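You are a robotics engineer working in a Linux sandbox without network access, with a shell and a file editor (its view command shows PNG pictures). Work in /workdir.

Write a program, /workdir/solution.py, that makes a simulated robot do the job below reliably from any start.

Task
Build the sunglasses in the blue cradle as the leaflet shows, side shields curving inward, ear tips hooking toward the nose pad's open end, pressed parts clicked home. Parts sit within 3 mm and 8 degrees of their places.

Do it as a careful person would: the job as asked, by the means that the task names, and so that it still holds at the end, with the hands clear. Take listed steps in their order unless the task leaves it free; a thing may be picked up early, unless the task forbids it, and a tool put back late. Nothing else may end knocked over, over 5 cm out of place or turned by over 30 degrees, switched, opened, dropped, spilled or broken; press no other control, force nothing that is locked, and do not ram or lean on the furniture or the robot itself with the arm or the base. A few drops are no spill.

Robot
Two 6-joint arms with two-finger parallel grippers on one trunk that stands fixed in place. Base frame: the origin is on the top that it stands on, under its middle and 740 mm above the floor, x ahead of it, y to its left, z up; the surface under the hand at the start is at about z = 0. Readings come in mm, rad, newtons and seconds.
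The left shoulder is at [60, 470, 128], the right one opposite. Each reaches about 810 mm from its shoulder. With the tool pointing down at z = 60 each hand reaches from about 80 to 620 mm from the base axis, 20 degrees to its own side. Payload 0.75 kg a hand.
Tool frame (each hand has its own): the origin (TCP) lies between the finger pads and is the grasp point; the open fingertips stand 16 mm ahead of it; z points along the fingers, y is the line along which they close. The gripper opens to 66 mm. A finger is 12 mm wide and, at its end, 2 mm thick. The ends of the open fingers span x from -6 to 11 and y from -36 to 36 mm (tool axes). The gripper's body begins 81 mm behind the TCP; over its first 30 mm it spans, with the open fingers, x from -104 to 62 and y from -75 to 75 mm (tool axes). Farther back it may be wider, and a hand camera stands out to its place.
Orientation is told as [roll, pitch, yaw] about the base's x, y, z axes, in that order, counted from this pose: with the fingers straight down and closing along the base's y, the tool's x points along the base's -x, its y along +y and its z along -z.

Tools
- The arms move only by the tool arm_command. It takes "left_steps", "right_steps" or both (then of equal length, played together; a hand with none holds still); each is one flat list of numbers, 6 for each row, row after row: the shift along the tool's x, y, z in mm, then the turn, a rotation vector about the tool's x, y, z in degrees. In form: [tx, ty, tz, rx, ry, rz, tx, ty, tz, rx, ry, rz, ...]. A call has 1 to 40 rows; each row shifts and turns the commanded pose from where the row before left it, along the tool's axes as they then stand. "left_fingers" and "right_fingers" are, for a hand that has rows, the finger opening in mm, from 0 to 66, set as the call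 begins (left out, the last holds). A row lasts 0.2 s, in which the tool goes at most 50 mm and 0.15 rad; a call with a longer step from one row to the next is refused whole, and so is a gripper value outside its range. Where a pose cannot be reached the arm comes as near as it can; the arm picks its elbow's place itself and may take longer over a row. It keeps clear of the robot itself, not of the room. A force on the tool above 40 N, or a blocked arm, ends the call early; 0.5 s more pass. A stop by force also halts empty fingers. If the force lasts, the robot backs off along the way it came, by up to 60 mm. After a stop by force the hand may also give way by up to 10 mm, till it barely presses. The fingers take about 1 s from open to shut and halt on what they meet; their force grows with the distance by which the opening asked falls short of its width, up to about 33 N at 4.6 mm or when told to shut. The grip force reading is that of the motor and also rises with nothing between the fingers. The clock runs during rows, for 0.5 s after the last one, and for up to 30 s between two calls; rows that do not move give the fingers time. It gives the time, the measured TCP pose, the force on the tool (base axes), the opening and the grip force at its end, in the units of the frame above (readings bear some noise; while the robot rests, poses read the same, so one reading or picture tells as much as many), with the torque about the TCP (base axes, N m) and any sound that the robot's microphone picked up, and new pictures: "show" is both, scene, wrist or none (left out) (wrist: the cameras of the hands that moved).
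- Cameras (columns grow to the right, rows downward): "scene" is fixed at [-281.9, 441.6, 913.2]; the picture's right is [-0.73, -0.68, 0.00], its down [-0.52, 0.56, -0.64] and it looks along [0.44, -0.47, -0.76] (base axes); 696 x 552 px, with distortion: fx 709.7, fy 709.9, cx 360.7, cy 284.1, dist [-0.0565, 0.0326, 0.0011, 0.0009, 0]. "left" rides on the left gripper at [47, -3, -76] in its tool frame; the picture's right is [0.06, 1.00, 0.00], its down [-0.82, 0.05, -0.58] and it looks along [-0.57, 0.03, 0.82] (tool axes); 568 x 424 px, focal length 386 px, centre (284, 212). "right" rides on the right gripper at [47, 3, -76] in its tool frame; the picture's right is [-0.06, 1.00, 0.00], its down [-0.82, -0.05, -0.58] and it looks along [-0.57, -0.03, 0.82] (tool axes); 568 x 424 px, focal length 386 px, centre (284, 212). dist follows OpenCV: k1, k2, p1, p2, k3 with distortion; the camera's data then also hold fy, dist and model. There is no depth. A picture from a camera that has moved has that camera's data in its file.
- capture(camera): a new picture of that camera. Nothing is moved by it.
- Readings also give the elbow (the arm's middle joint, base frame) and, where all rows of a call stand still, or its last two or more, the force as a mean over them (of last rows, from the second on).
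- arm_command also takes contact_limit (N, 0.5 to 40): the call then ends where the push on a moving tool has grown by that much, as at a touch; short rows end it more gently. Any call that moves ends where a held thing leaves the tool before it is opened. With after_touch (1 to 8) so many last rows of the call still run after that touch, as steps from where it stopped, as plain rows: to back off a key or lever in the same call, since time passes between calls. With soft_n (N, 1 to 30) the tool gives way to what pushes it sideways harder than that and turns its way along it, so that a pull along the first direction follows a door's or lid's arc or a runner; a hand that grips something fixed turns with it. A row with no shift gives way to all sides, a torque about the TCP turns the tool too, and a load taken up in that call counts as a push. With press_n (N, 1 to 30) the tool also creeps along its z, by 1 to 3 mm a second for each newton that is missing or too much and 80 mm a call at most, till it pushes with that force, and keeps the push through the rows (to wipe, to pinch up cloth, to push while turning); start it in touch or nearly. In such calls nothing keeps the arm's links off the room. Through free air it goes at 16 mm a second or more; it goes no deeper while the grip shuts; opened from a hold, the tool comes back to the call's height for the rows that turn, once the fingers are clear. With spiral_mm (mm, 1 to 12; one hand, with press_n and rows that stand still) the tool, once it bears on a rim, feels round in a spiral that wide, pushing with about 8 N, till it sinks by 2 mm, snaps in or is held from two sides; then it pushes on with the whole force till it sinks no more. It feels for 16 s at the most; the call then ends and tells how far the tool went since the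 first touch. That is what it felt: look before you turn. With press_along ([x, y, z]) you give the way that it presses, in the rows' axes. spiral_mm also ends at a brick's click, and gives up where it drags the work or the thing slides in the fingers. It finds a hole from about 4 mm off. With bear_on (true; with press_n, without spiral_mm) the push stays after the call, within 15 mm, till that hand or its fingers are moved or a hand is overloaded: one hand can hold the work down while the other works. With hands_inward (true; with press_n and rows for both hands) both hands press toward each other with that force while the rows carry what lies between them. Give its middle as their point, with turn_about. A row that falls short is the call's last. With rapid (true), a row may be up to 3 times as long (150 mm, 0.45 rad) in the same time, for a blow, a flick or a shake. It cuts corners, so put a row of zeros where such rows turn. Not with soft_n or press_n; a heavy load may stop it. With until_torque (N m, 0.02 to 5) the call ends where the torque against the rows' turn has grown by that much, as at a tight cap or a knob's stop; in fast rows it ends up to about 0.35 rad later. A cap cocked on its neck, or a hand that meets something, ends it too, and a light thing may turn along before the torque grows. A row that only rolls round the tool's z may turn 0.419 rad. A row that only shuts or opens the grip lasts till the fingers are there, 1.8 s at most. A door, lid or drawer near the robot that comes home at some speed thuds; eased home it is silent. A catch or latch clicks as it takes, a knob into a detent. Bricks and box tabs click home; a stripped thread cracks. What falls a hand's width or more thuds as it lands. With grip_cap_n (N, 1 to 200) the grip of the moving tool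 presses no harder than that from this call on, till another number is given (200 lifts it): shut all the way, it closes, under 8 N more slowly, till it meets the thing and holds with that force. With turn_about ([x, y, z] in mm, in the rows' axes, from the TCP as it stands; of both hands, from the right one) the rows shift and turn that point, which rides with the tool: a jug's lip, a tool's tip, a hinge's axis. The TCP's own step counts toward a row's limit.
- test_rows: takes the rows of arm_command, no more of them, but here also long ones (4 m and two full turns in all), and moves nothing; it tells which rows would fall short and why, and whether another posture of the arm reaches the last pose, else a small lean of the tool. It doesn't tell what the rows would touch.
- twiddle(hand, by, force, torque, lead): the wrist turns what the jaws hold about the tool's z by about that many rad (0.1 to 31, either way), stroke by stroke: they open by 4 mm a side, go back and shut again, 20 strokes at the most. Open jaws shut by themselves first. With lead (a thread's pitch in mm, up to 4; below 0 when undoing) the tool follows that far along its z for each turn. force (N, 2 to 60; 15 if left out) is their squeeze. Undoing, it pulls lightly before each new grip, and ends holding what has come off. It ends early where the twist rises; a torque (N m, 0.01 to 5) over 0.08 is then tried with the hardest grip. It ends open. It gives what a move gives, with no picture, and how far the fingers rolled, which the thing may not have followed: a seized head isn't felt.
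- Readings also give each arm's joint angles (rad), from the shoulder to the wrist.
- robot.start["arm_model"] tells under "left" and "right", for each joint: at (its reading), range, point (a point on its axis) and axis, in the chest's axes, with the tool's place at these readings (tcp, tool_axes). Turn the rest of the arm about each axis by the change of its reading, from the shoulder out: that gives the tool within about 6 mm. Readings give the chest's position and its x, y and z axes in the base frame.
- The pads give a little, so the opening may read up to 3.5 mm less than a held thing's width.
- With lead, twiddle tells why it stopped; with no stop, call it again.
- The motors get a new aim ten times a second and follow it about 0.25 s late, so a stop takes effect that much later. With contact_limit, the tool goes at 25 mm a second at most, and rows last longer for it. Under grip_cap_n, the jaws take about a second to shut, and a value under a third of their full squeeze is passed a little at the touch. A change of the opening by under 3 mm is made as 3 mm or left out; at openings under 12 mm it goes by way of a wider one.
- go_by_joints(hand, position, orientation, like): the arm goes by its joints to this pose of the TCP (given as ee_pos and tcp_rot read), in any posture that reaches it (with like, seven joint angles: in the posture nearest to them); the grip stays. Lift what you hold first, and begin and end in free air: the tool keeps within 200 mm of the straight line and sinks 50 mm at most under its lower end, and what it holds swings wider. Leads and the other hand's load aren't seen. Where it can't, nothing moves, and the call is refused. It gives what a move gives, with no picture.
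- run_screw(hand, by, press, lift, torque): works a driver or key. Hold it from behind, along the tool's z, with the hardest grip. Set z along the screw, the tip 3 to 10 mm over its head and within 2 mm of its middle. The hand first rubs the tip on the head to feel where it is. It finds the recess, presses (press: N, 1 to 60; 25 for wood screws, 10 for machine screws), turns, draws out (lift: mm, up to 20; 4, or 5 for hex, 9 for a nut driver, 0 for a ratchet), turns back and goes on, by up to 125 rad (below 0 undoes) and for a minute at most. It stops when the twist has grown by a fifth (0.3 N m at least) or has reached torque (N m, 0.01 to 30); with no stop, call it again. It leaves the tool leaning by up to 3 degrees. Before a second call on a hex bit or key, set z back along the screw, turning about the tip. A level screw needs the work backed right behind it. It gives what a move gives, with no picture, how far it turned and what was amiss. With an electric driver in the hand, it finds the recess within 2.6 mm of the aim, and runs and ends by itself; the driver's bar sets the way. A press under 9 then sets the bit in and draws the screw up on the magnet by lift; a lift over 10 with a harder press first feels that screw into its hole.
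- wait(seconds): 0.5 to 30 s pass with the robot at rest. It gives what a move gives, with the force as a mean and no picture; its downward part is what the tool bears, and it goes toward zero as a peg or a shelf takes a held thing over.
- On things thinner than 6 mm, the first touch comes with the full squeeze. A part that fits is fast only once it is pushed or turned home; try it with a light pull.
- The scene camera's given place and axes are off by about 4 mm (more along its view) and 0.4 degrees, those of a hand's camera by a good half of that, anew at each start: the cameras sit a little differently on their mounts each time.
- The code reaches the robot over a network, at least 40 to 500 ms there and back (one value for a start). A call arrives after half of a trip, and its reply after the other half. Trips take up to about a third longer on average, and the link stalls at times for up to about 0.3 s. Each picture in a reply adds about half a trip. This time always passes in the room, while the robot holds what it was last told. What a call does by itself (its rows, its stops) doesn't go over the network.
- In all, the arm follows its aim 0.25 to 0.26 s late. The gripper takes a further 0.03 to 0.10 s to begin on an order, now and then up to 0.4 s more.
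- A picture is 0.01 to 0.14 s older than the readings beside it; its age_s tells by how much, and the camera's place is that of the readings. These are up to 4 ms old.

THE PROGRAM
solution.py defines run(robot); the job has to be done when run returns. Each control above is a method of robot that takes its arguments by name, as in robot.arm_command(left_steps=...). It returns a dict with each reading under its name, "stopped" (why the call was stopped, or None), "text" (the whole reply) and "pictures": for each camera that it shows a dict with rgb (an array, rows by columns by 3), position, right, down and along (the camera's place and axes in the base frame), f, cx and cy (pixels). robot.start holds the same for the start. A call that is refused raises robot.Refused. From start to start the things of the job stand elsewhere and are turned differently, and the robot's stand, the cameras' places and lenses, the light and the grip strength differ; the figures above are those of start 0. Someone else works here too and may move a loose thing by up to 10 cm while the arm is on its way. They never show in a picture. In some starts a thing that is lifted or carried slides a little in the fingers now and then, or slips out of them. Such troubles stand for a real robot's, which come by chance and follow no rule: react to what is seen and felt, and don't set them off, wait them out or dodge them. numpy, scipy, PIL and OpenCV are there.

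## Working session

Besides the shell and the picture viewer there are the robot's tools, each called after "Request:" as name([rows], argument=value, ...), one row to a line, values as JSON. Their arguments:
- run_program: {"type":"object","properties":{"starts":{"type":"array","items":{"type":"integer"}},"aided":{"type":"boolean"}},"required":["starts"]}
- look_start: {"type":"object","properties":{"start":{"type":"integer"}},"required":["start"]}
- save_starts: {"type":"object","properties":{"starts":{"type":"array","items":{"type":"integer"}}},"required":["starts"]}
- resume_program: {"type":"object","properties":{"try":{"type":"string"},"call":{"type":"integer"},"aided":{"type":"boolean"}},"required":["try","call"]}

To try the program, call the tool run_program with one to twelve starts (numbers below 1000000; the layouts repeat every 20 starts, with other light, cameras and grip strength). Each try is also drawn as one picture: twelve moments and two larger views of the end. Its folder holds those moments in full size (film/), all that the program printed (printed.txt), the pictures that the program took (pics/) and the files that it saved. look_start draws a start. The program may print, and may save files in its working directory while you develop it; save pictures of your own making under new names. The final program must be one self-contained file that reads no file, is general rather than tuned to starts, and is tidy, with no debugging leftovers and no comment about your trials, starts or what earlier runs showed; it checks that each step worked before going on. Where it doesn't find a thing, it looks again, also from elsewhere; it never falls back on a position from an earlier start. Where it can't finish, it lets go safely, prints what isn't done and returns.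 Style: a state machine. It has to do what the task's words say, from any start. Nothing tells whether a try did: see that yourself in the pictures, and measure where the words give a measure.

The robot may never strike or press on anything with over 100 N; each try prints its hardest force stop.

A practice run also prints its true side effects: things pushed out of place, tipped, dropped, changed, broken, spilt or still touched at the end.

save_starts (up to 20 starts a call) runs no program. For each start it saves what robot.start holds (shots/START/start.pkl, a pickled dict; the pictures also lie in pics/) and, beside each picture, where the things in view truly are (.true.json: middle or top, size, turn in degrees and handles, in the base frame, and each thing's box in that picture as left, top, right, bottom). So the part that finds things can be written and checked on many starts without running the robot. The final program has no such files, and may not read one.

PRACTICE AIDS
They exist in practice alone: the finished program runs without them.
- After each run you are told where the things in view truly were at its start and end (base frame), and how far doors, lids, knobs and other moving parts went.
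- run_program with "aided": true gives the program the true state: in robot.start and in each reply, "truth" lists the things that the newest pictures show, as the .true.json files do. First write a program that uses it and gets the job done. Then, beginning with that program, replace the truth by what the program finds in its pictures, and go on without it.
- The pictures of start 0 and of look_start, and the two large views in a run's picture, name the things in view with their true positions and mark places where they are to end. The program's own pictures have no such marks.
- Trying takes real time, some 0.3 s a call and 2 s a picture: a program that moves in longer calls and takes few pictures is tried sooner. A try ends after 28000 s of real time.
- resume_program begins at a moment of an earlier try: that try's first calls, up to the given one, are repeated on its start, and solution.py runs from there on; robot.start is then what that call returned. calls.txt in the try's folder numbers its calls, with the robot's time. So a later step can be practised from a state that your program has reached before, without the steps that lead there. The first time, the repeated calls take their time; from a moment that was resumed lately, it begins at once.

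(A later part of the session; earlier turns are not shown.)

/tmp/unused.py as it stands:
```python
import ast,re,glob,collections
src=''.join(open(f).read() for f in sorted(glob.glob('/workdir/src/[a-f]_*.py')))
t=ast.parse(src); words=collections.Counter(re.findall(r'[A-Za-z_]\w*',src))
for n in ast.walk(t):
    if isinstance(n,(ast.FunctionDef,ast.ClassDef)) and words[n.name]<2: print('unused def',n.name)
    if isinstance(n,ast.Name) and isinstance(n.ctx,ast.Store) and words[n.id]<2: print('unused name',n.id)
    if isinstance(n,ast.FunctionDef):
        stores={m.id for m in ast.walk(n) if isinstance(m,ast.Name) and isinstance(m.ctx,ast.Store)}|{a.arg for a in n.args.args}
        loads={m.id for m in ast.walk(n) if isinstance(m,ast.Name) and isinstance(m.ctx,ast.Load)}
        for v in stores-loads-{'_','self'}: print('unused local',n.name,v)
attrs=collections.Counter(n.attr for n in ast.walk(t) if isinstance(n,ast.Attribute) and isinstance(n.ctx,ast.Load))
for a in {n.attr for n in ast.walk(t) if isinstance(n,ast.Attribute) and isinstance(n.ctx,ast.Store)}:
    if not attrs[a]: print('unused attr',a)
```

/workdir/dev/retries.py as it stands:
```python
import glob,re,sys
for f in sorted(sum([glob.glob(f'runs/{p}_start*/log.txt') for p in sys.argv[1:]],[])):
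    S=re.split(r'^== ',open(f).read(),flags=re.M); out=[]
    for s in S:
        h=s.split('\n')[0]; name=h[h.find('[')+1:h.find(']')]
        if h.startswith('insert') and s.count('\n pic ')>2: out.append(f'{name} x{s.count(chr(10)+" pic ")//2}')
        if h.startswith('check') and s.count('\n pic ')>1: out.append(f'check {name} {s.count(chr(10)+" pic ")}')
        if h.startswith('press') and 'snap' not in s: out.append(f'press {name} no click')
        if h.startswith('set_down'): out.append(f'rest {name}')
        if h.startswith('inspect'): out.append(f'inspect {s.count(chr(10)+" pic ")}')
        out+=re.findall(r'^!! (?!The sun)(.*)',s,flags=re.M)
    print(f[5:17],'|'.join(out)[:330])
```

Request:
run_program(starts=[296,297,298,299,302,305,306,308,309,314,317,319])

```text
start 296: the program ran to its end; ended at 976 s after 741 calls; force stops 0; side effects: none; picture: runs/057_start296/film.png
truly, at the start (base frame, mm): black side shield middle [299.0, -66.0, 9.0], turned -171.0 degrees; black side shield middle [158.0, -273.0, 20.0], turned -48.0 degrees; brown lens middle [120.0, 100.0, 23.0], turned -90.0 degrees; red temple arm middle [230.0, -163.0, 59.0], turned -90.0 degrees; yellow ear tip middle [222.0, 175.0, 39.0], turned -90.0 degrees; brown lens middle [120.0, -160.0, 23.0], turned -90.0 degrees; blue temple arm middle [230.0, 107.0, 59.0], turned -90.0 degrees; green ear tip middle [222.0, -235.0, 39.0], turned -90.0 degrees; orange nose pad middle [135.0, 46.0, 14.0], turned -52.0 degrees; sunglasses leaflet middle [507.0, -44.0, 133.0], turned -98.0 degrees; white frame front middle [195.0, -30.0, 24.0], turned -90.0 degrees; sunglasses board middle [175.0, -30.0, 17.0], turned -90.0 degrees
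truly, at the end (base frame, mm): black side shield middle [197.0, 33.0, 41.0], turned 90.0 degrees; black side shield middle [200.0, -92.0, 41.0], turned -89.0 degrees; brown lens middle [194.0, 4.0, 23.0], turned -89.0 degrees; red temple arm middle [198.0, 37.0, 71.0], turned -91.0 degrees; yellow ear tip middle [189.0, 37.0, 130.0], turned -89.0 degrees; brown lens middle [195.0, -64.0, 23.0], turned -89.0 degrees; blue temple arm middle [200.0, -96.0, 71.0], turned -88.0 degrees; green ear tip middle [191.0, -96.0, 130.0], turned -89.0 degrees; orange nose pad middle [193.0, -29.0, 30.0], turned -90.0 degrees; white frame front middle [195.0, -30.0, 24.0], turned -89.0 degrees; sunglasses board middle [175.0, -30.0, 17.0], turned -90.0 degrees
The sunglasses are built.

start 297: the program ran to its end; ended at 1025 s after 760 calls; force stops 0; side effects: none; picture: runs/057_start297/film.png
truly, at the start (base frame, mm): black side shield middle [241.0, 291.0, 9.0], turned -82.0 degrees; black side shield middle [272.0, 106.0, 20.0], turned -129.0 degrees; brown lens middle [120.0, 150.0, 23.0], turned -90.0 degrees; red temple arm middle [230.0, -113.0, 59.0], turned -90.0 degrees; yellow ear tip middle [222.0, 225.0, 39.0], turned -90.0 degrees; brown lens middle [120.0, -110.0, 23.0], turned -90.0 degrees; blue temple arm middle [230.0, 157.0, 59.0], turned -90.0 degrees; green ear tip middle [222.0, -185.0, 39.0], turned -90.0 degrees; orange nose pad middle [221.0, 189.0, 14.0], turned -95.0 degrees
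truly, at the end (base frame, mm): black side shield middle [199.0, 83.0, 41.0], turned 91.0 degrees; black side shield middle [199.0, -42.0, 41.0], turned -89.0 degrees; brown lens middle [195.0, 54.0, 23.0], turned -89.0 degrees; red temple arm middle [199.0, 87.0, 71.0], turned -89.0 degrees; yellow ear tip middle [190.0, 87.0, 130.0], turned -89.0 degrees; brown lens middle [195.0, -14.0, 23.0], turned -90.0 degrees; blue temple arm middle [199.0, -46.0, 71.0], turned -89.0 degrees; green ear tip middle [191.0, -46.0, 130.0], turned -90.0 degrees; orange nose pad middle [194.0, 21.0, 30.0], turned -91.0 degrees; sunglasses leaflet middle [452.0, 67.0, 133.0], turned -78.0 degrees; white frame front middle [195.0, 20.0, 24.0], turned -90.0 degrees; sunglasses board middle [175.0, 20.0, 17.0], turned -90.0 degrees
The sunglasses are built.

start 298: the program ran to its end; ended at 1060 s after 655 calls; force stops 0; side effects: none; picture: runs/057_start298/film.png
truly, at the start (base frame, mm): black side shield middle [166.0, 247.0, 20.0], turned -153.0 degrees; black side shield middle [92.0, -239.0, 18.0], turned 162.0 degrees; brown lens middle [120.0, 150.0, 23.0], turned -90.0 degrees; red temple arm middle [230.0, -113.0, 59.0], turned -90.0 degrees; yellow ear tip middle [222.0, 225.0, 39.0], turned -90.0 degrees; brown lens middle [120.0, -110.0, 23.0], turned -90.0 degrees; blue temple arm middle [230.0, 157.0, 59.0], turned -90.0 degrees; green ear tip middle [222.0, -185.0, 39.0], turned -90.0 degrees; orange nose pad middle [277.0, 166.0, 14.0], turned -113.0 degrees
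truly, at the end (base frame, mm): black side shield middle [198.0, 84.0, 41.0], turned 91.0 degrees; black side shield middle [200.0, -42.0, 41.0], turned -90.0 degrees; brown lens middle [194.0, 55.0, 23.0], turned -90.0 degrees; red temple arm middle [198.0, 87.0, 71.0], turned -89.0 degrees; yellow ear tip middle [190.0, 87.0, 130.0], turned -88.0 degrees; brown lens middle [195.0, -13.0, 23.0], turned -90.0 degrees; blue temple arm middle [200.0, -45.0, 71.0], turned -89.0 degrees; green ear tip middle [191.0, -46.0, 130.0], turned -89.0 degrees; orange nose pad middle [193.0, 21.0, 30.0], turned -89.0 degrees; white frame front middle [195.0, 21.0, 24.0], turned -89.0 degrees; sunglasses board middle [175.0, 20.0, 17.0], turned -90.0 degrees
The sunglasses are built.

start 299: the program ran to its end; ended at 1051 s after 838 calls; force stops 0; side effects: none; picture: runs/057_start299/film.png
truly, at the start (base frame, mm): black side shield middle [215.0, 343.0, 9.0], turned -161.0 degrees; black side shield middle [100.0, -9.0, 20.0], turned -112.0 degrees; brown lens middle [120.0, 200.0, 23.0], turned -90.0 degrees; red temple arm middle [230.0, -63.0, 59.0], turned -90.0 degrees; yellow ear tip middle [222.0, 275.0, 39.0], turned -90.0 degrees; brown lens middle [120.0, -60.0, 23.0], turned -90.0 degrees; blue temple arm middle [230.0, 207.0, 59.0], turned -90.0 degrees; green ear tip middle [222.0, -135.0, 39.0], turned -90.0 degrees; orange nose pad middle [106.0, 325.0, 12.0], turned -1.0 degrees
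truly, at the end (base frame, mm): black side shield middle [198.0, 134.0, 41.0], turned 91.0 degrees; black side shield middle [198.0, 9.0, 41.0], turned -90.0 degrees; brown lens middle [195.0, 106.0, 23.0], turned -89.0 degrees; red temple arm middle [199.0, 138.0, 71.0], turned -88.0 degrees; yellow ear tip middle [190.0, 138.0, 130.0], turned -88.0 degrees; brown lens middle [194.0, 38.0, 23.0], turned -90.0 degrees; blue temple arm middle [198.0, 6.0, 71.0], turned -90.0 degrees; green ear tip middle [190.0, 6.0, 130.0], turned -93.0 degrees; orange nose pad middle [193.0, 72.0, 30.0], turned -90.0 degrees; white frame front middle [195.0, 72.0, 24.0], turned -90.0 degrees; sunglasses board middle [174.0, 71.0, 17.0], turned -90.0 degrees; sunglasses leaflet middle [468.0, 34.0, 133.0], turned -102.0 degrees
The sunglasses are built.

start 302: the program ran to its end; ended at 1053 s after 783 calls; force stops 0; side effects: none; picture: runs/057_start302/film.png
truly, at the start (base frame, mm): black side shield middle [90.0, 270.0, 20.0], turned -45.0 degrees; black side shield middle [301.0, -198.0, 7.0], turned -34.0 degrees; brown lens middle [120.0, 200.0, 23.0], turned -90.0 degrees; red temple arm middle [230.0, -63.0, 59.0], turned -90.0 degrees; yellow ear tip middle [222.0, 275.0, 39.0], turned -90.0 degrees; brown lens middle [120.0, -60.0, 23.0], turned -90.0 degrees; blue temple arm middle [230.0, 207.0, 59.0], turned -90.0 degrees; green ear tip middle [222.0, -135.0, 39.0], turned -90.0 degrees; orange nose pad middle [127.0, -159.0, 14.0], turned 20.0 degrees; sunglasses leaflet middle [421.0, 122.0, 133.0], turned -91.0 degrees
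truly, at the end (base frame, mm): black side shield middle [198.0, 132.0, 41.0], turned 91.0 degrees; black side shield middle [200.0, 6.0, 41.0], turned -89.0 degrees; brown lens middle [194.0, 103.0, 23.0], turned -89.0 degrees; red temple arm middle [198.0, 135.0, 71.0], turned -89.0 degrees; yellow ear tip middle [190.0, 135.0, 130.0], turned -89.0 degrees; brown lens middle [195.0, 35.0, 23.0], turned -89.0 degrees; blue temple arm middle [200.0, 3.0, 71.0], turned -88.0 degrees; green ear tip middle [192.0, 3.0, 130.0], turned -90.0 degrees; orange nose pad middle [194.0, 69.0, 30.0], turned -89.0 degrees; sunglasses leaflet middle [421.0, 122.0, 133.0], turned -91.0 degrees; white frame front middle [195.0, 69.0, 24.0], turned -89.0 degrees; sunglasses board middle [175.0, 69.0, 17.0], turned -90.0 degrees
The sunglasses are built.

start 305: the program ran to its end; ended at 958 s after 731 calls; force stops 0; side effects: none; picture: runs/057_start305/film.png
truly, at the start (base frame, mm): black side shield middle [262.0, 220.0, 20.0], turned -82.0 degrees; black side shield middle [107.0, -271.0, 20.0], turned -161.0 degrees; brown lens middle [120.0, 100.0, 23.0], turned -90.0 degrees; red temple arm middle [230.0, -163.0, 59.0], turned -90.0 degrees; yellow ear tip middle [222.0, 175.0, 39.0], turned -90.0 degrees; brown lens middle [120.0, -160.0, 23.0], turned -90.0 degrees; blue temple arm middle [230.0, 107.0, 59.0], turned -90.0 degrees; green ear tip middle [222.0, -235.0, 39.0], turned -90.0 degrees; orange nose pad middle [199.0, -179.0, 14.0], turned 2.0 degrees; sunglasses leaflet middle [482.0, -20.0, 133.0], turned -99.0 degrees; white frame front middle [195.0, -30.0, 24.0], turned -90.0 degrees; sunglasses board middle [175.0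, -30.0, 17.0], turned -90.0 degrees
truly, at the end (base frame, mm): black side shield middle [198.0, 34.0, 41.0], turned 91.0 degrees; black side shield middle [199.0, -92.0, 41.0], turned -89.0 degrees; brown lens middle [194.0, 5.0, 23.0], turned -90.0 degrees; red temple arm middle [198.0, 37.0, 71.0], turned -89.0 degrees; yellow ear tip middle [189.0, 37.0, 130.0], turned -89.0 degrees; brown lens middle [195.0, -63.0, 23.0], turned -89.0 degrees; blue temple arm middle [199.0, -95.0, 71.0], turned -90.0 degrees; green ear tip middle [191.0, -95.0, 130.0], turned -90.0 degrees; orange nose pad middle [193.0, -29.0, 30.0], turned -90.0 degrees; white frame front middle [194.0, -29.0, 24.0], turned -89.0 degrees; sunglasses board middle [175.0, -30.0, 17.0], turned -90.0 degrees
The sunglasses are built.

start 306: the program ran to its end; ended at 1055 s after 818 calls; force stops 0; side effects: none; picture: runs/057_start306/film.png
truly, at the start (base frame, mm): black side shield middle [55.0, 249.0, 9.0], turned -50.0 degrees; black side shield middle [69.0, -261.0, 9.0], turned -117.0 degrees; brown lens middle [120.0, 150.0, 23.0], turned -90.0 degrees; red temple arm middle [230.0, -113.0, 59.0], turned -90.0 degrees; yellow ear tip middle [222.0, 225.0, 39.0], turned -90.0 degrees; brown lens middle [120.0, -110.0, 23.0], turned -90.0 degrees; blue temple arm middle [230.0, 157.0, 59.0], turned -90.0 degrees; green ear tip middle [222.0, -185.0, 39.0], turned -90.0 degrees; orange nose pad middle [278.0, 179.0, 13.0], turned 103.0 degrees
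truly, at the end (base frame, mm): black side shield middle [200.0, 82.0, 41.0], turned 89.0 degrees; black side shield middle [197.0, -43.0, 41.0], turned -91.0 degrees; brown lens middle [195.0, 54.0, 23.0], turned -90.0 degrees; red temple arm middle [199.0, 86.0, 71.0], turned -92.0 degrees; yellow ear tip middle [191.0, 86.0, 130.0], turned -89.0 degrees; brown lens middle [194.0, -14.0, 23.0], turned -91.0 degrees; blue temple arm middle [197.0, -46.0, 71.0], turned -89.0 degrees; green ear tip middle [189.0, -46.0, 130.0], turned -90.0 degrees; orange nose pad middle [193.0, 20.0, 30.0], turned -91.0 degrees; white frame front middle [194.0, 20.0, 24.0], turned -91.0 degrees; sunglasses leaflet middle [461.0, -22.0, 133.0], turned -81.0 degrees; sunglasses board middle [174.0, 20.0, 17.0], turned -90.0 degrees
The sunglasses are built.

start 308: the program ran to its end; ended at 1041 s after 807 calls; force stops 0; side effects: none; picture: runs/057_start308/film.png
truly, at the start (base frame, mm): black side shield middle [80.0, 178.0, 20.0], turned -37.0 degrees; black side shield middle [187.0, 77.0, 20.0], turned -86.0 degrees; brown lens middle [120.0, 100.0, 23.0], turned -90.0 degrees; red temple arm middle [230.0, -163.0, 59.0], turned -90.0 degrees; yellow ear tip middle [222.0, 175.0, 39.0], turned -90.0 degrees; brown lens middle [120.0, -160.0, 23.0], turned -90.0 degrees; blue temple arm middle [230.0, 107.0, 59.0], turned -90.0 degrees; green ear tip middle [222.0, -235.0, 39.0], turned -90.0 degrees; orange nose pad middle [224.0, 231.0, 9.0], turned -14.0 degrees; sunglasses leaflet middle [421.0, -113.0, 133.0], turned -84.0 degrees
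truly, at the end (base frame, mm): black side shield middle [200.0, 33.0, 41.0], turned 90.0 degrees; black side shield middle [198.0, -94.0, 41.0], turned -91.0 degrees; brown lens middle [195.0, 3.0, 23.0], turned -90.0 degrees; red temple arm middle [200.0, 36.0, 71.0], turned -92.0 degrees; yellow ear tip middle [191.0, 36.0, 130.0], turned -90.0 degrees; brown lens middle [195.0, -65.0, 23.0], turned -91.0 degrees; blue temple arm middle [198.0, -97.0, 71.0], turned -90.0 degrees; green ear tip middle [190.0, -97.0, 130.0], turned -91.0 degrees; orange nose pad middle [194.0, -31.0, 30.0], turned -89.0 degrees; sunglasses leaflet middle [421.0, -113.0, 133.0], turned -84.0 degrees; white frame front middle [195.0, -31.0, 24.0], turned -91.0 degrees; sunglasses board middle [175.0, -31.0, 17.0], turned -90.0 degrees
The sunglasses are built.

start 309: the program ran to its end; ended at 975 s after 719 calls; force stops 0; side effects: none; picture: runs/057_start309/film.png
truly, at the start (base frame, mm): black side shield middle [299.0, -29.0, 9.0], turned 36.0 degrees; black side shield middle [287.0, -133.0, 17.0], turned -148.0 degrees; brown lens middle [120.0, 100.0, 23.0], turned -90.0 degrees; red temple arm middle [230.0, -163.0, 59.0], turned -90.0 degrees; yellow ear tip middle [222.0, 175.0, 39.0], turned -90.0 degrees; brown lens middle [120.0, -160.0, 23.0], turned -90.0 degrees; blue temple arm middle [230.0, 107.0, 59.0], turned -90.0 degrees; green ear tip middle [222.0, -235.0, 39.0], turned -90.0 degrees; orange nose pad middle [273.0, 80.0, 14.0], turned -143.0 degrees; sunglasses leaflet middle [443.0, -43.0, 133.0], turned -96.0 degrees; white frame front middle [195.0, -30.0, 24.0], turned -90.0 degrees; sunglasses board middle [175.0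, -30.0, 17.0], turned -90.0 degrees
truly, at the end (base frame, mm): black side shield middle [199.0, 34.0, 41.0], turned 91.0 degrees; black side shield middle [200.0, -92.0, 41.0], turned -89.0 degrees; brown lens middle [195.0, 4.0, 23.0], turned -89.0 degrees; red temple arm middle [199.0, 37.0, 71.0], turned -89.0 degrees; yellow ear tip middle [191.0, 37.0, 130.0], turned -89.0 degrees; brown lens middle [196.0, -64.0, 23.0], turned -90.0 degrees; blue temple arm middle [200.0, -96.0, 71.0], turned -89.0 degrees; green ear tip middle [192.0, -96.0, 130.0], turned -89.0 degrees; orange nose pad middle [194.0, -30.0, 30.0], turned -88.0 degrees; sunglasses leaflet middle [443.0, -43.0, 133.0], turned -96.0 degrees; white frame front middle [195.0, -30.0, 24.0], turned -90.0 degrees; sunglasses board middle [175.0, -30.0, 17.0], turned -90.0 degrees
The sunglasses are built.

start 314: the program ran to its end; ended at 888 s after 694 calls; force stops 0; side effects: none; picture: runs/057_start314/film.png
truly, at the start (base frame, mm): black side shield middle [134.0, 221.0, 20.0], turned -37.0 degrees; black side shield middle [147.0, -274.0, 20.0], turned 64.0 degrees; brown lens middle [120.0, 100.0, 23.0], turned -90.0 degrees; red temple arm middle [230.0, -163.0, 59.0], turned -90.0 degrees; yellow ear tip middle [222.0, 175.0, 39.0], turned -90.0 degrees; brown lens middle [120.0, -160.0, 23.0], turned -90.0 degrees; blue temple arm middle [230.0, 107.0, 59.0], turned -90.0 degrees; green ear tip middle [222.0, -235.0, 39.0], turned -90.0 degrees; orange nose pad middle [235.0, -126.0, 14.0], turned 93.0 degrees; white frame front middle [195.0, -30.0, 24.0], turned -90.0 degrees; sunglasses board middle [175.0, -30.0, 17.0], turned -90.0 degrees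; sunglasses leaflet middle [513.0, 7.0, 133.0], turned -84.0 degrees
truly, at the end (base frame, mm): black side shield middle [197.0, 33.0, 41.0], turned 91.0 degrees; black side shield middle [200.0, -93.0, 41.0], turned -89.0 degrees; brown lens middle [194.0, 4.0, 23.0], turned -89.0 degrees; red temple arm middle [198.0, 36.0, 71.0], turned -88.0 degrees; yellow ear tip middle [189.0, 36.0, 130.0], turned -90.0 degrees; brown lens middle [195.0, -64.0, 23.0], turned -89.0 degrees; blue temple arm middle [200.0, -96.0, 71.0], turned -88.0 degrees; green ear tip middle [191.0, -96.0, 130.0], turned -92.0 degrees; orange nose pad middle [193.0, -30.0, 30.0], turned -89.0 degrees; white frame front middle [195.0, -30.0, 24.0], turned -89.0 degrees; sunglasses board middle [175.0, -30.0, 17.0], turned -90.0 degrees
nose pad: it is not where it was
The sunglasses are built.

start 317: the program ran to its end; ended at 1128 s after 724 calls; force stops 0; side effects: none; picture: runs/057_start317/film.png
truly, at the start (base frame, mm): black side shield middle [241.0, 291.0, 9.0], turned -82.0 degrees; black side shield middle [272.0, 106.0, 20.0], turned -129.0 degrees; brown lens middle [120.0, 150.0, 23.0], turned -90.0 degrees; red temple arm middle [230.0, -113.0, 59.0], turned -90.0 degrees; yellow ear tip middle [222.0, 225.0, 39.0], turned -90.0 degrees; brown lens middle [120.0, -110.0, 23.0], turned -90.0 degrees; blue temple arm middle [230.0, 157.0, 59.0], turned -90.0 degrees; green ear tip middle [222.0, -185.0, 39.0], turned -90.0 degrees; orange nose pad middle [221.0, 189.0, 14.0], turned -95.0 degrees; sunglasses leaflet middle [452.0, 67.0, 133.0], turned -78.0 degrees; white frame front middle [195.0, 20.0, 24.0], turned -90.0 degrees
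truly, at the end (base frame, mm): black side shield middle [198.0, 83.0, 41.0], turned 91.0 degrees; black side shield middle [199.0, -42.0, 41.0], turned -89.0 degrees; brown lens middle [194.0, 55.0, 23.0], turned -89.0 degrees; red temple arm middle [198.0, 87.0, 71.0], turned -87.0 degrees; yellow ear tip middle [189.0, 87.0, 130.0], turned -89.0 degrees; brown lens middle [195.0, -13.0, 23.0], turned -88.0 degrees; blue temple arm middle [199.0, -45.0, 71.0], turned -89.0 degrees; green ear tip middle [191.0, -46.0, 130.0], turned -88.0 degrees; orange nose pad middle [193.0, 21.0, 30.0], turned -89.0 degrees; sunglasses leaflet middle [452.0, 67.0, 133.0], turned -78.0 degrees; white frame front middle [195.0, 21.0, 24.0], turned -89.0 degrees; sunglasses board middle [174.0, 20.0, 17.0], turned -90.0 degrees
The sunglasses are built.

start 319: the program ran to its end; ended at 1387 s after 892 calls; force stops 0; side effects: none; picture: runs/057_start319/film.png
truly, at the start (base frame, mm): black side shield middle [215.0, 343.0, 9.0], turned -161.0 degrees; black side shield middle [100.0, -9.0, 20.0], turned -112.0 degrees; brown lens middle [120.0, 200.0, 23.0], turned -90.0 degrees; red temple arm middle [230.0, -63.0, 59.0], turned -90.0 degrees; yellow ear tip middle [222.0, 275.0, 39.0], turned -90.0 degrees; brown lens middle [120.0, -60.0, 23.0], turned -90.0 degrees; blue temple arm middle [230.0, 207.0, 59.0], turned -90.0 degrees; green ear tip middle [222.0, -135.0, 39.0], turned -90.0 degrees; orange nose pad middle [106.0, 325.0, 12.0], turned -1.0 degrees; white frame front middle [195.0, 70.0, 24.0], turned -90.0 degrees; sunglasses leaflet middle [468.0, 34.0, 133.0], turned -102.0 degrees; sunglasses board middle [175.0,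 70.0, 17.0], turned -90.0 degrees
truly, at the end (base frame, mm): black side shield middle [198.0, 133.0, 41.0], turned 91.0 degrees; black side shield middle [200.0, 7.0, 41.0], turned -89.0 degrees; brown lens middle [194.0, 104.0, 23.0], turned -96.0 degrees; red temple arm middle [198.0, 136.0, 71.0], turned -89.0 degrees; yellow ear tip middle [189.0, 136.0, 130.0], turned -88.0 degrees; brown lens middle [195.0, 36.0, 23.0], turned -89.0 degrees; blue temple arm middle [200.0, 4.0, 71.0], turned -90.0 degrees; green ear tip middle [191.0, 4.0, 130.0], turned -90.0 degrees; orange nose pad middle [193.0, 70.0, 30.0], turned -89.0 degrees; white frame front middle [195.0, 70.0, 24.0], turned -89.0 degrees; sunglasses board middle [175.0, 70.0, 17.0], turned -90.0 degrees; sunglasses leaflet middle [468.0, 34.0, 133.0], turned -102.0 degrees
left lens: a move ended early: stopped in row 2 (left hand): the held thing left the tool; the commanded pose is now the measured one
right shield: it is not where it was
The sunglasses are built.
```

```bash
cd /workdir && python3 dev/retries.py 057 | cut -c1-250; for d in runs/05[567]_start*; do echo -n "$(grep -c 'heard: snap' $d/log.txt) "; done; echo; cat src/[a-f]_*.py > solution.py && python3 -m py_compile solution.py && python3 /tmp/unused.py; awk 'length>120{print FILENAME": "FNR}' solution.py; diff /tmp/final_053.py solution.py; cp solution.py /tmp/final_058.py; grep -n -i -E "open\(|pickle|imwrite|truth|debug|TODO|start [0-9]|trial" solution.py
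```

```text
057_start296 check blue temple 2|rest left shield|inspect 1
057_start297 rest left shield|yellow ear tip x2|inspect 2
057_start298 inspect 1
057_start299 rest nose pad|check red temple 2|rest left shield|right shield x2|check right shield 2|inspect 2
057_start302 rest right shield|rest right shield|inspect 2
057_start305 rest nose pad|inspect 1
057_start306 check red temple 2|rest left shield|rest right shield|rest right shield|inspect 2
057_start308 rest nose pad|check left shield 2|check right shield 2|check yellow ear tip 3|inspect 2
057_start309 rest left shield|inspect 1
057_start314 nose pad: it is not where it was|inspect 1
057_start317 rest left shield|inspect 2
057_start319 left lens: a move ended early: stopped in row 2 (left hand): the held thing left the tool; the commanded pose is now the measured one|rest nose pad|rest left shield|right shield: it is not where it was|inspect 2
7 7 7 7 7 7 7 7 7 7 7 7 7 7 7 7 7 7 7 7 7 7 7 7 7 7 7 7 7 7 7 7 7 7 7 7 
1406c1406,1407
<     lens = Kind(lens_shape(), [Pinch((0, 0, 2), turn(k * np.pi / 4 * Z) @ X, 42, (0, -1)) for k in range(4)],
---
>     facets = [turn((11.25 + 45 * k) * DEG * Z) @ X for k in range(4)]       # of a lens's rim, where it will not roll
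>     lens = Kind(lens_shape(), [Pinch((0, 0, 2), facet, 42, (0, -1)) for facet in facets],
1904,1905c1905,1909
<         world = self.world
<         arm, tools = world.lookouts(point, 0.7 * self.part.troubles)
---
>         world, twist = self.world, 0.7 * self.part.troubles
>         arm, tools = world.lookouts(point, twist)
>         if len(tools) < count:      # one arm may stand in the other's way
>             world.park(world.arms)
>             arm, tools = world.lookouts(point, twist)
```

```bash
cd /workdir && sed -n 192,340p src/b_vision.py; sed -n 420,430p src/a_geometry.py
```

```text
class Calibration:
    """A Kalman filter over what the readings do not tell: for each arm the zeros of its joints,
    the seat of its camera and the play that is left, and the places of board and frame."""
    JOINTS, SEAT, PLAY = ({1: slice(k, k + 6), -1: slice(k + 18, k + 24)} for k in (0, 6, 12))
    BOARD, FRAME = slice(36, 42), slice(42, 48)
    PLAY_SPREAD = np.array([0.4, 0.4, 0.4, 0.004, 0.004, 0.003])
    BOARD_SPREAD = np.array([50, 50, 0.2, 1e-4, 1e-4, 0.2])

    def __init__(self):
        arm = np.r_[0.025, 0.02, 0.02, 0.05, 0.04, 0.04, 1.5, 1.5, 2.2, [0.005] * 3, self.PLAY_SPREAD]
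        spread = np.r_[arm, arm, self.BOARD_SPREAD, 0.3, 0.3, 0.05, 1e-4, 1e-4, 0.005]
        self.state, self.covariance = np.zeros(48), np.diag(spread ** 2)
        self.origin = np.eye(4)
        self.posture = {}

    def tool(self, side, reading, state=None):
        """Where the tool truly is at a reading."""
        state = self.state if state is None else state
        return forward(side, backward(side, reading) + state[self.JOINTS[side]]) @ from_twist(state[self.PLAY[side]])

    def joints(self, side, tool):
        """The joint readings at which the tool truly has this pose."""
        return backward(side, tool @ inverse(from_twist(self.state[self.PLAY[side]]))) - self.state[self.JOINTS[side]]

    def mount(self, side, state=None):
        return MOUNTS[side] @ from_twist((self.state if state is None else state)[self.SEAT[side]])

    def board(self, state=None):
        return self.origin @ from_twist((self.state if state is None else state)[self.BOARD])

    def frame(self, state=None):
        return self.board(state) @ from_twist((self.state if state is None else state)[self.FRAME])

    def loosen(self, block, spread):
        self.covariance[block, block] += np.diag(np.square(spread))

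    def after_contact(self, slide=1.0, play=0.3):
        """A push may have shifted the board on the table and the frame in its cradle."""
        self.loosen(self.BOARD, [slide, slide, 0, 0, 0, slide / 200])
        self.loosen(self.FRAME, [play, play, 0, 0, 0, play / 75])

    def moved(self, side, reading):
        """The play found in one posture says less about another, the more the two differ."""
        joints, block = backward(side, reading), self.PLAY[side]
        kept = 0.9 * np.exp(-size(joints - self.posture.get(side, joints)) / 0.5)
        self.posture[side] = joints
        self.state[block] *= kept
        self.covariance[block] *= kept
        self.covariance[:, block] *= kept
        self.loosen(block, self.PLAY_SPREAD * np.sqrt(1 - kept ** 2))

    def in_camera(self, picture, state):
        """The poses of board, frame and tool in a picture's camera."""
        hand = inverse(self.mount(picture.side, state))
        view = hand @ inverse(self.tool(picture.side, picture.reading, state))
        return dict(board=view @ self.board(state), frame=view @ self.frame(state), hand=hand)

    def jacobians(self, picture, state):
        at = self.in_camera(picture, state)
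        result = {name: np.zeros((6, 48)) for name in at}
        for k in np.r_[self.JOINTS[picture.side], self.SEAT[picture.side], self.PLAY[picture.side], 36:48]:
            nudged = self.in_camera(picture, state + 1e-4 * np.eye(48)[k])
            for name in at:
                result[name][:, k] = to_twist(inverse(at[name]) @ nudged[name]) / 1e-4
        return result

    def solve(self, state, jacobians, equations):
        """One Gauss-Newton step from state, for equations given as (carrier, matrix, vector)."""
        information = np.linalg.inv(self.covariance)
        vector = information @ (self.state - state)
        for name, matrix, part in equations:
            information = information + jacobians[name].T @ matrix @ jacobians[name]
            vector = vector + jacobians[name].T @ part
        covariance = np.linalg.inv(information)
        return state + covariance @ vector, (covariance + covariance.T) / 2

    def see_fingers(self, picture):
        """Finds the camera's seat from the outline of the open fingers."""
        state = self.state
        jacobians = self.jacobians(picture, state)
        for radius in (0, 6, 4, 3, 2, 2):
            hand = self.in_camera(picture, state)['hand']
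            scene = fingers_at(hand, picture.gap)
            found = [picture.edges(scene, k) for k in (0, 1)]
            edges = Edges(np.vstack([e.points + [0, s * picture.gap / 2, 0] for e, s in zip(found, (-1, 1))]),
                          np.vstack([e.normals for e in found]), np.vstack([e.materials for e in found]))
            edges = edges.where(edges.outline)
            edges.materials[edges.materials < 0] = MATERIALS.index('mat')
            if radius:
                equations = picture.equations(edges, hand, radius, 20)
            else:
                pixels = picture.best_offset(edges, hand, 24, scales=(0.96, 0.98, 1, 1.02, 1.04))
                equations = picture.point_equations(edges.points, hand, pixels, 1.0)
            state, covariance = self.solve(state, jacobians, [('hand', *equations)])
        fits = picture.agreement(edges, self.in_camera(picture, state)['hand']).mean() > 0.7
        if fits:
            self.state, self.covariance = state, covariance
        return fits

    def fit_board(self, picture, standing, held, search):
        """Fits the edges of board and frame, first searching so many pixels around. Gives the share
        of their outline that then agrees, its number of samples, the state and the covariance."""
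        state, names = self.state, ('board', 'frame')
        for radius in ((0, 8, 6, 4, 3, 2, 2) if search else (5, 3, 2, 2)):
            at = self.in_camera(picture, state)
            if radius not in (2, 4, 6):
                scene = [(BOARD, at['board']), (FRAME, at['frame']), *fingers_at(at['hand'], picture.gap),
                         *seen_from(inverse(at['board']), standing), *seen_from(inverse(at['hand']), held)]
                edges = {name: picture.edges(scene, k) for k, name in enumerate(names)}
                jacobians = self.jacobians(picture, state)
                if sum(e.outline.sum() for e in edges.values()) < 20:
                    return 0.0, 0, self.state, self.covariance
            if radius:
                equations = [(name, *picture.equations(edges[name], at[name], radius)) for name in names]
            else:
                both = Edges(*(np.vstack([getattr(e, field) for e in edges.values()])
                               for field in ('points', 'normals', 'materials')))
                pixels = picture.best_offset(both, at['board'], search, np.arange(-4, 5, 2) * DEG * search / 50,
                                             1 + np.array([-0.04, 0, 0.04]) * search / 50)
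                equations = [('board', *picture.point_equations(both.points, at['board'], pixels, 1.0))]
            state, covariance = self.solve(state, jacobians, equations)
        at = self.in_camera(picture, state)
        agreed = np.hstack([picture.agreement(e.where(e.outline), at[name]) for name, e in edges.items()])
        return agreed.mean(), len(agreed), state, covariance

    def see_board(self, picture, standing, held):
        """Takes a picture into the filter, given what stands around (poses on the board) and what the
        hand holds (poses in the tool). Searches wider, and lets the board have slid, only where it must."""
        self.moved(picture.side, picture.reading)
        before, best = self.covariance, (0.55, None)
        for search, slide, doubt in ((0, 0, 0), (24, 0, 0.05), (50, 6, 0.12)):
            self.covariance = before.copy()
            self.loosen(self.BOARD, [slide, slide, 0, 0, 0, slide / 200])
            share, count, *estimate = self.fit_board(picture, standing, held, search)
            if share - doubt > best[0]:
                best = share - doubt, estimate
            if not count or best[0] > 0.75:
                break
        self.state, self.covariance = best[1] or (self.state, before)
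        picture.shows_board = best[1] is not None
        picture.camera = inverse(self.in_camera(picture, self.state)['board'])

    def place_board(self, placed):
        """Forgets where the board was and starts from a guess."""
        self.origin, self.state[self.BOARD] = placed, 0
        self.covariance[self.BOARD], self.covariance[:, self.BOARD] = 0, 0
        self.loosen(self.BOARD, self.BOARD_SPREAD)
    return pose(np.c_[np.cross(down, along), down, along], (47.15, -2.75 * side, -76.35))


MOUNTS = {side: camera_mount(side) for side in (-1, 1)}


def looking_at(target, distance, yaw, pitch):
    """The tool pose from which a hand camera has a point in the middle of its picture."""
    mount = MOUNTS[1] @ shift(0, 0, distance)
    return pose(tool_rotation(yaw, pitch), target) @ shift(-mount[:3, 3] * (1, 0, 1))
```

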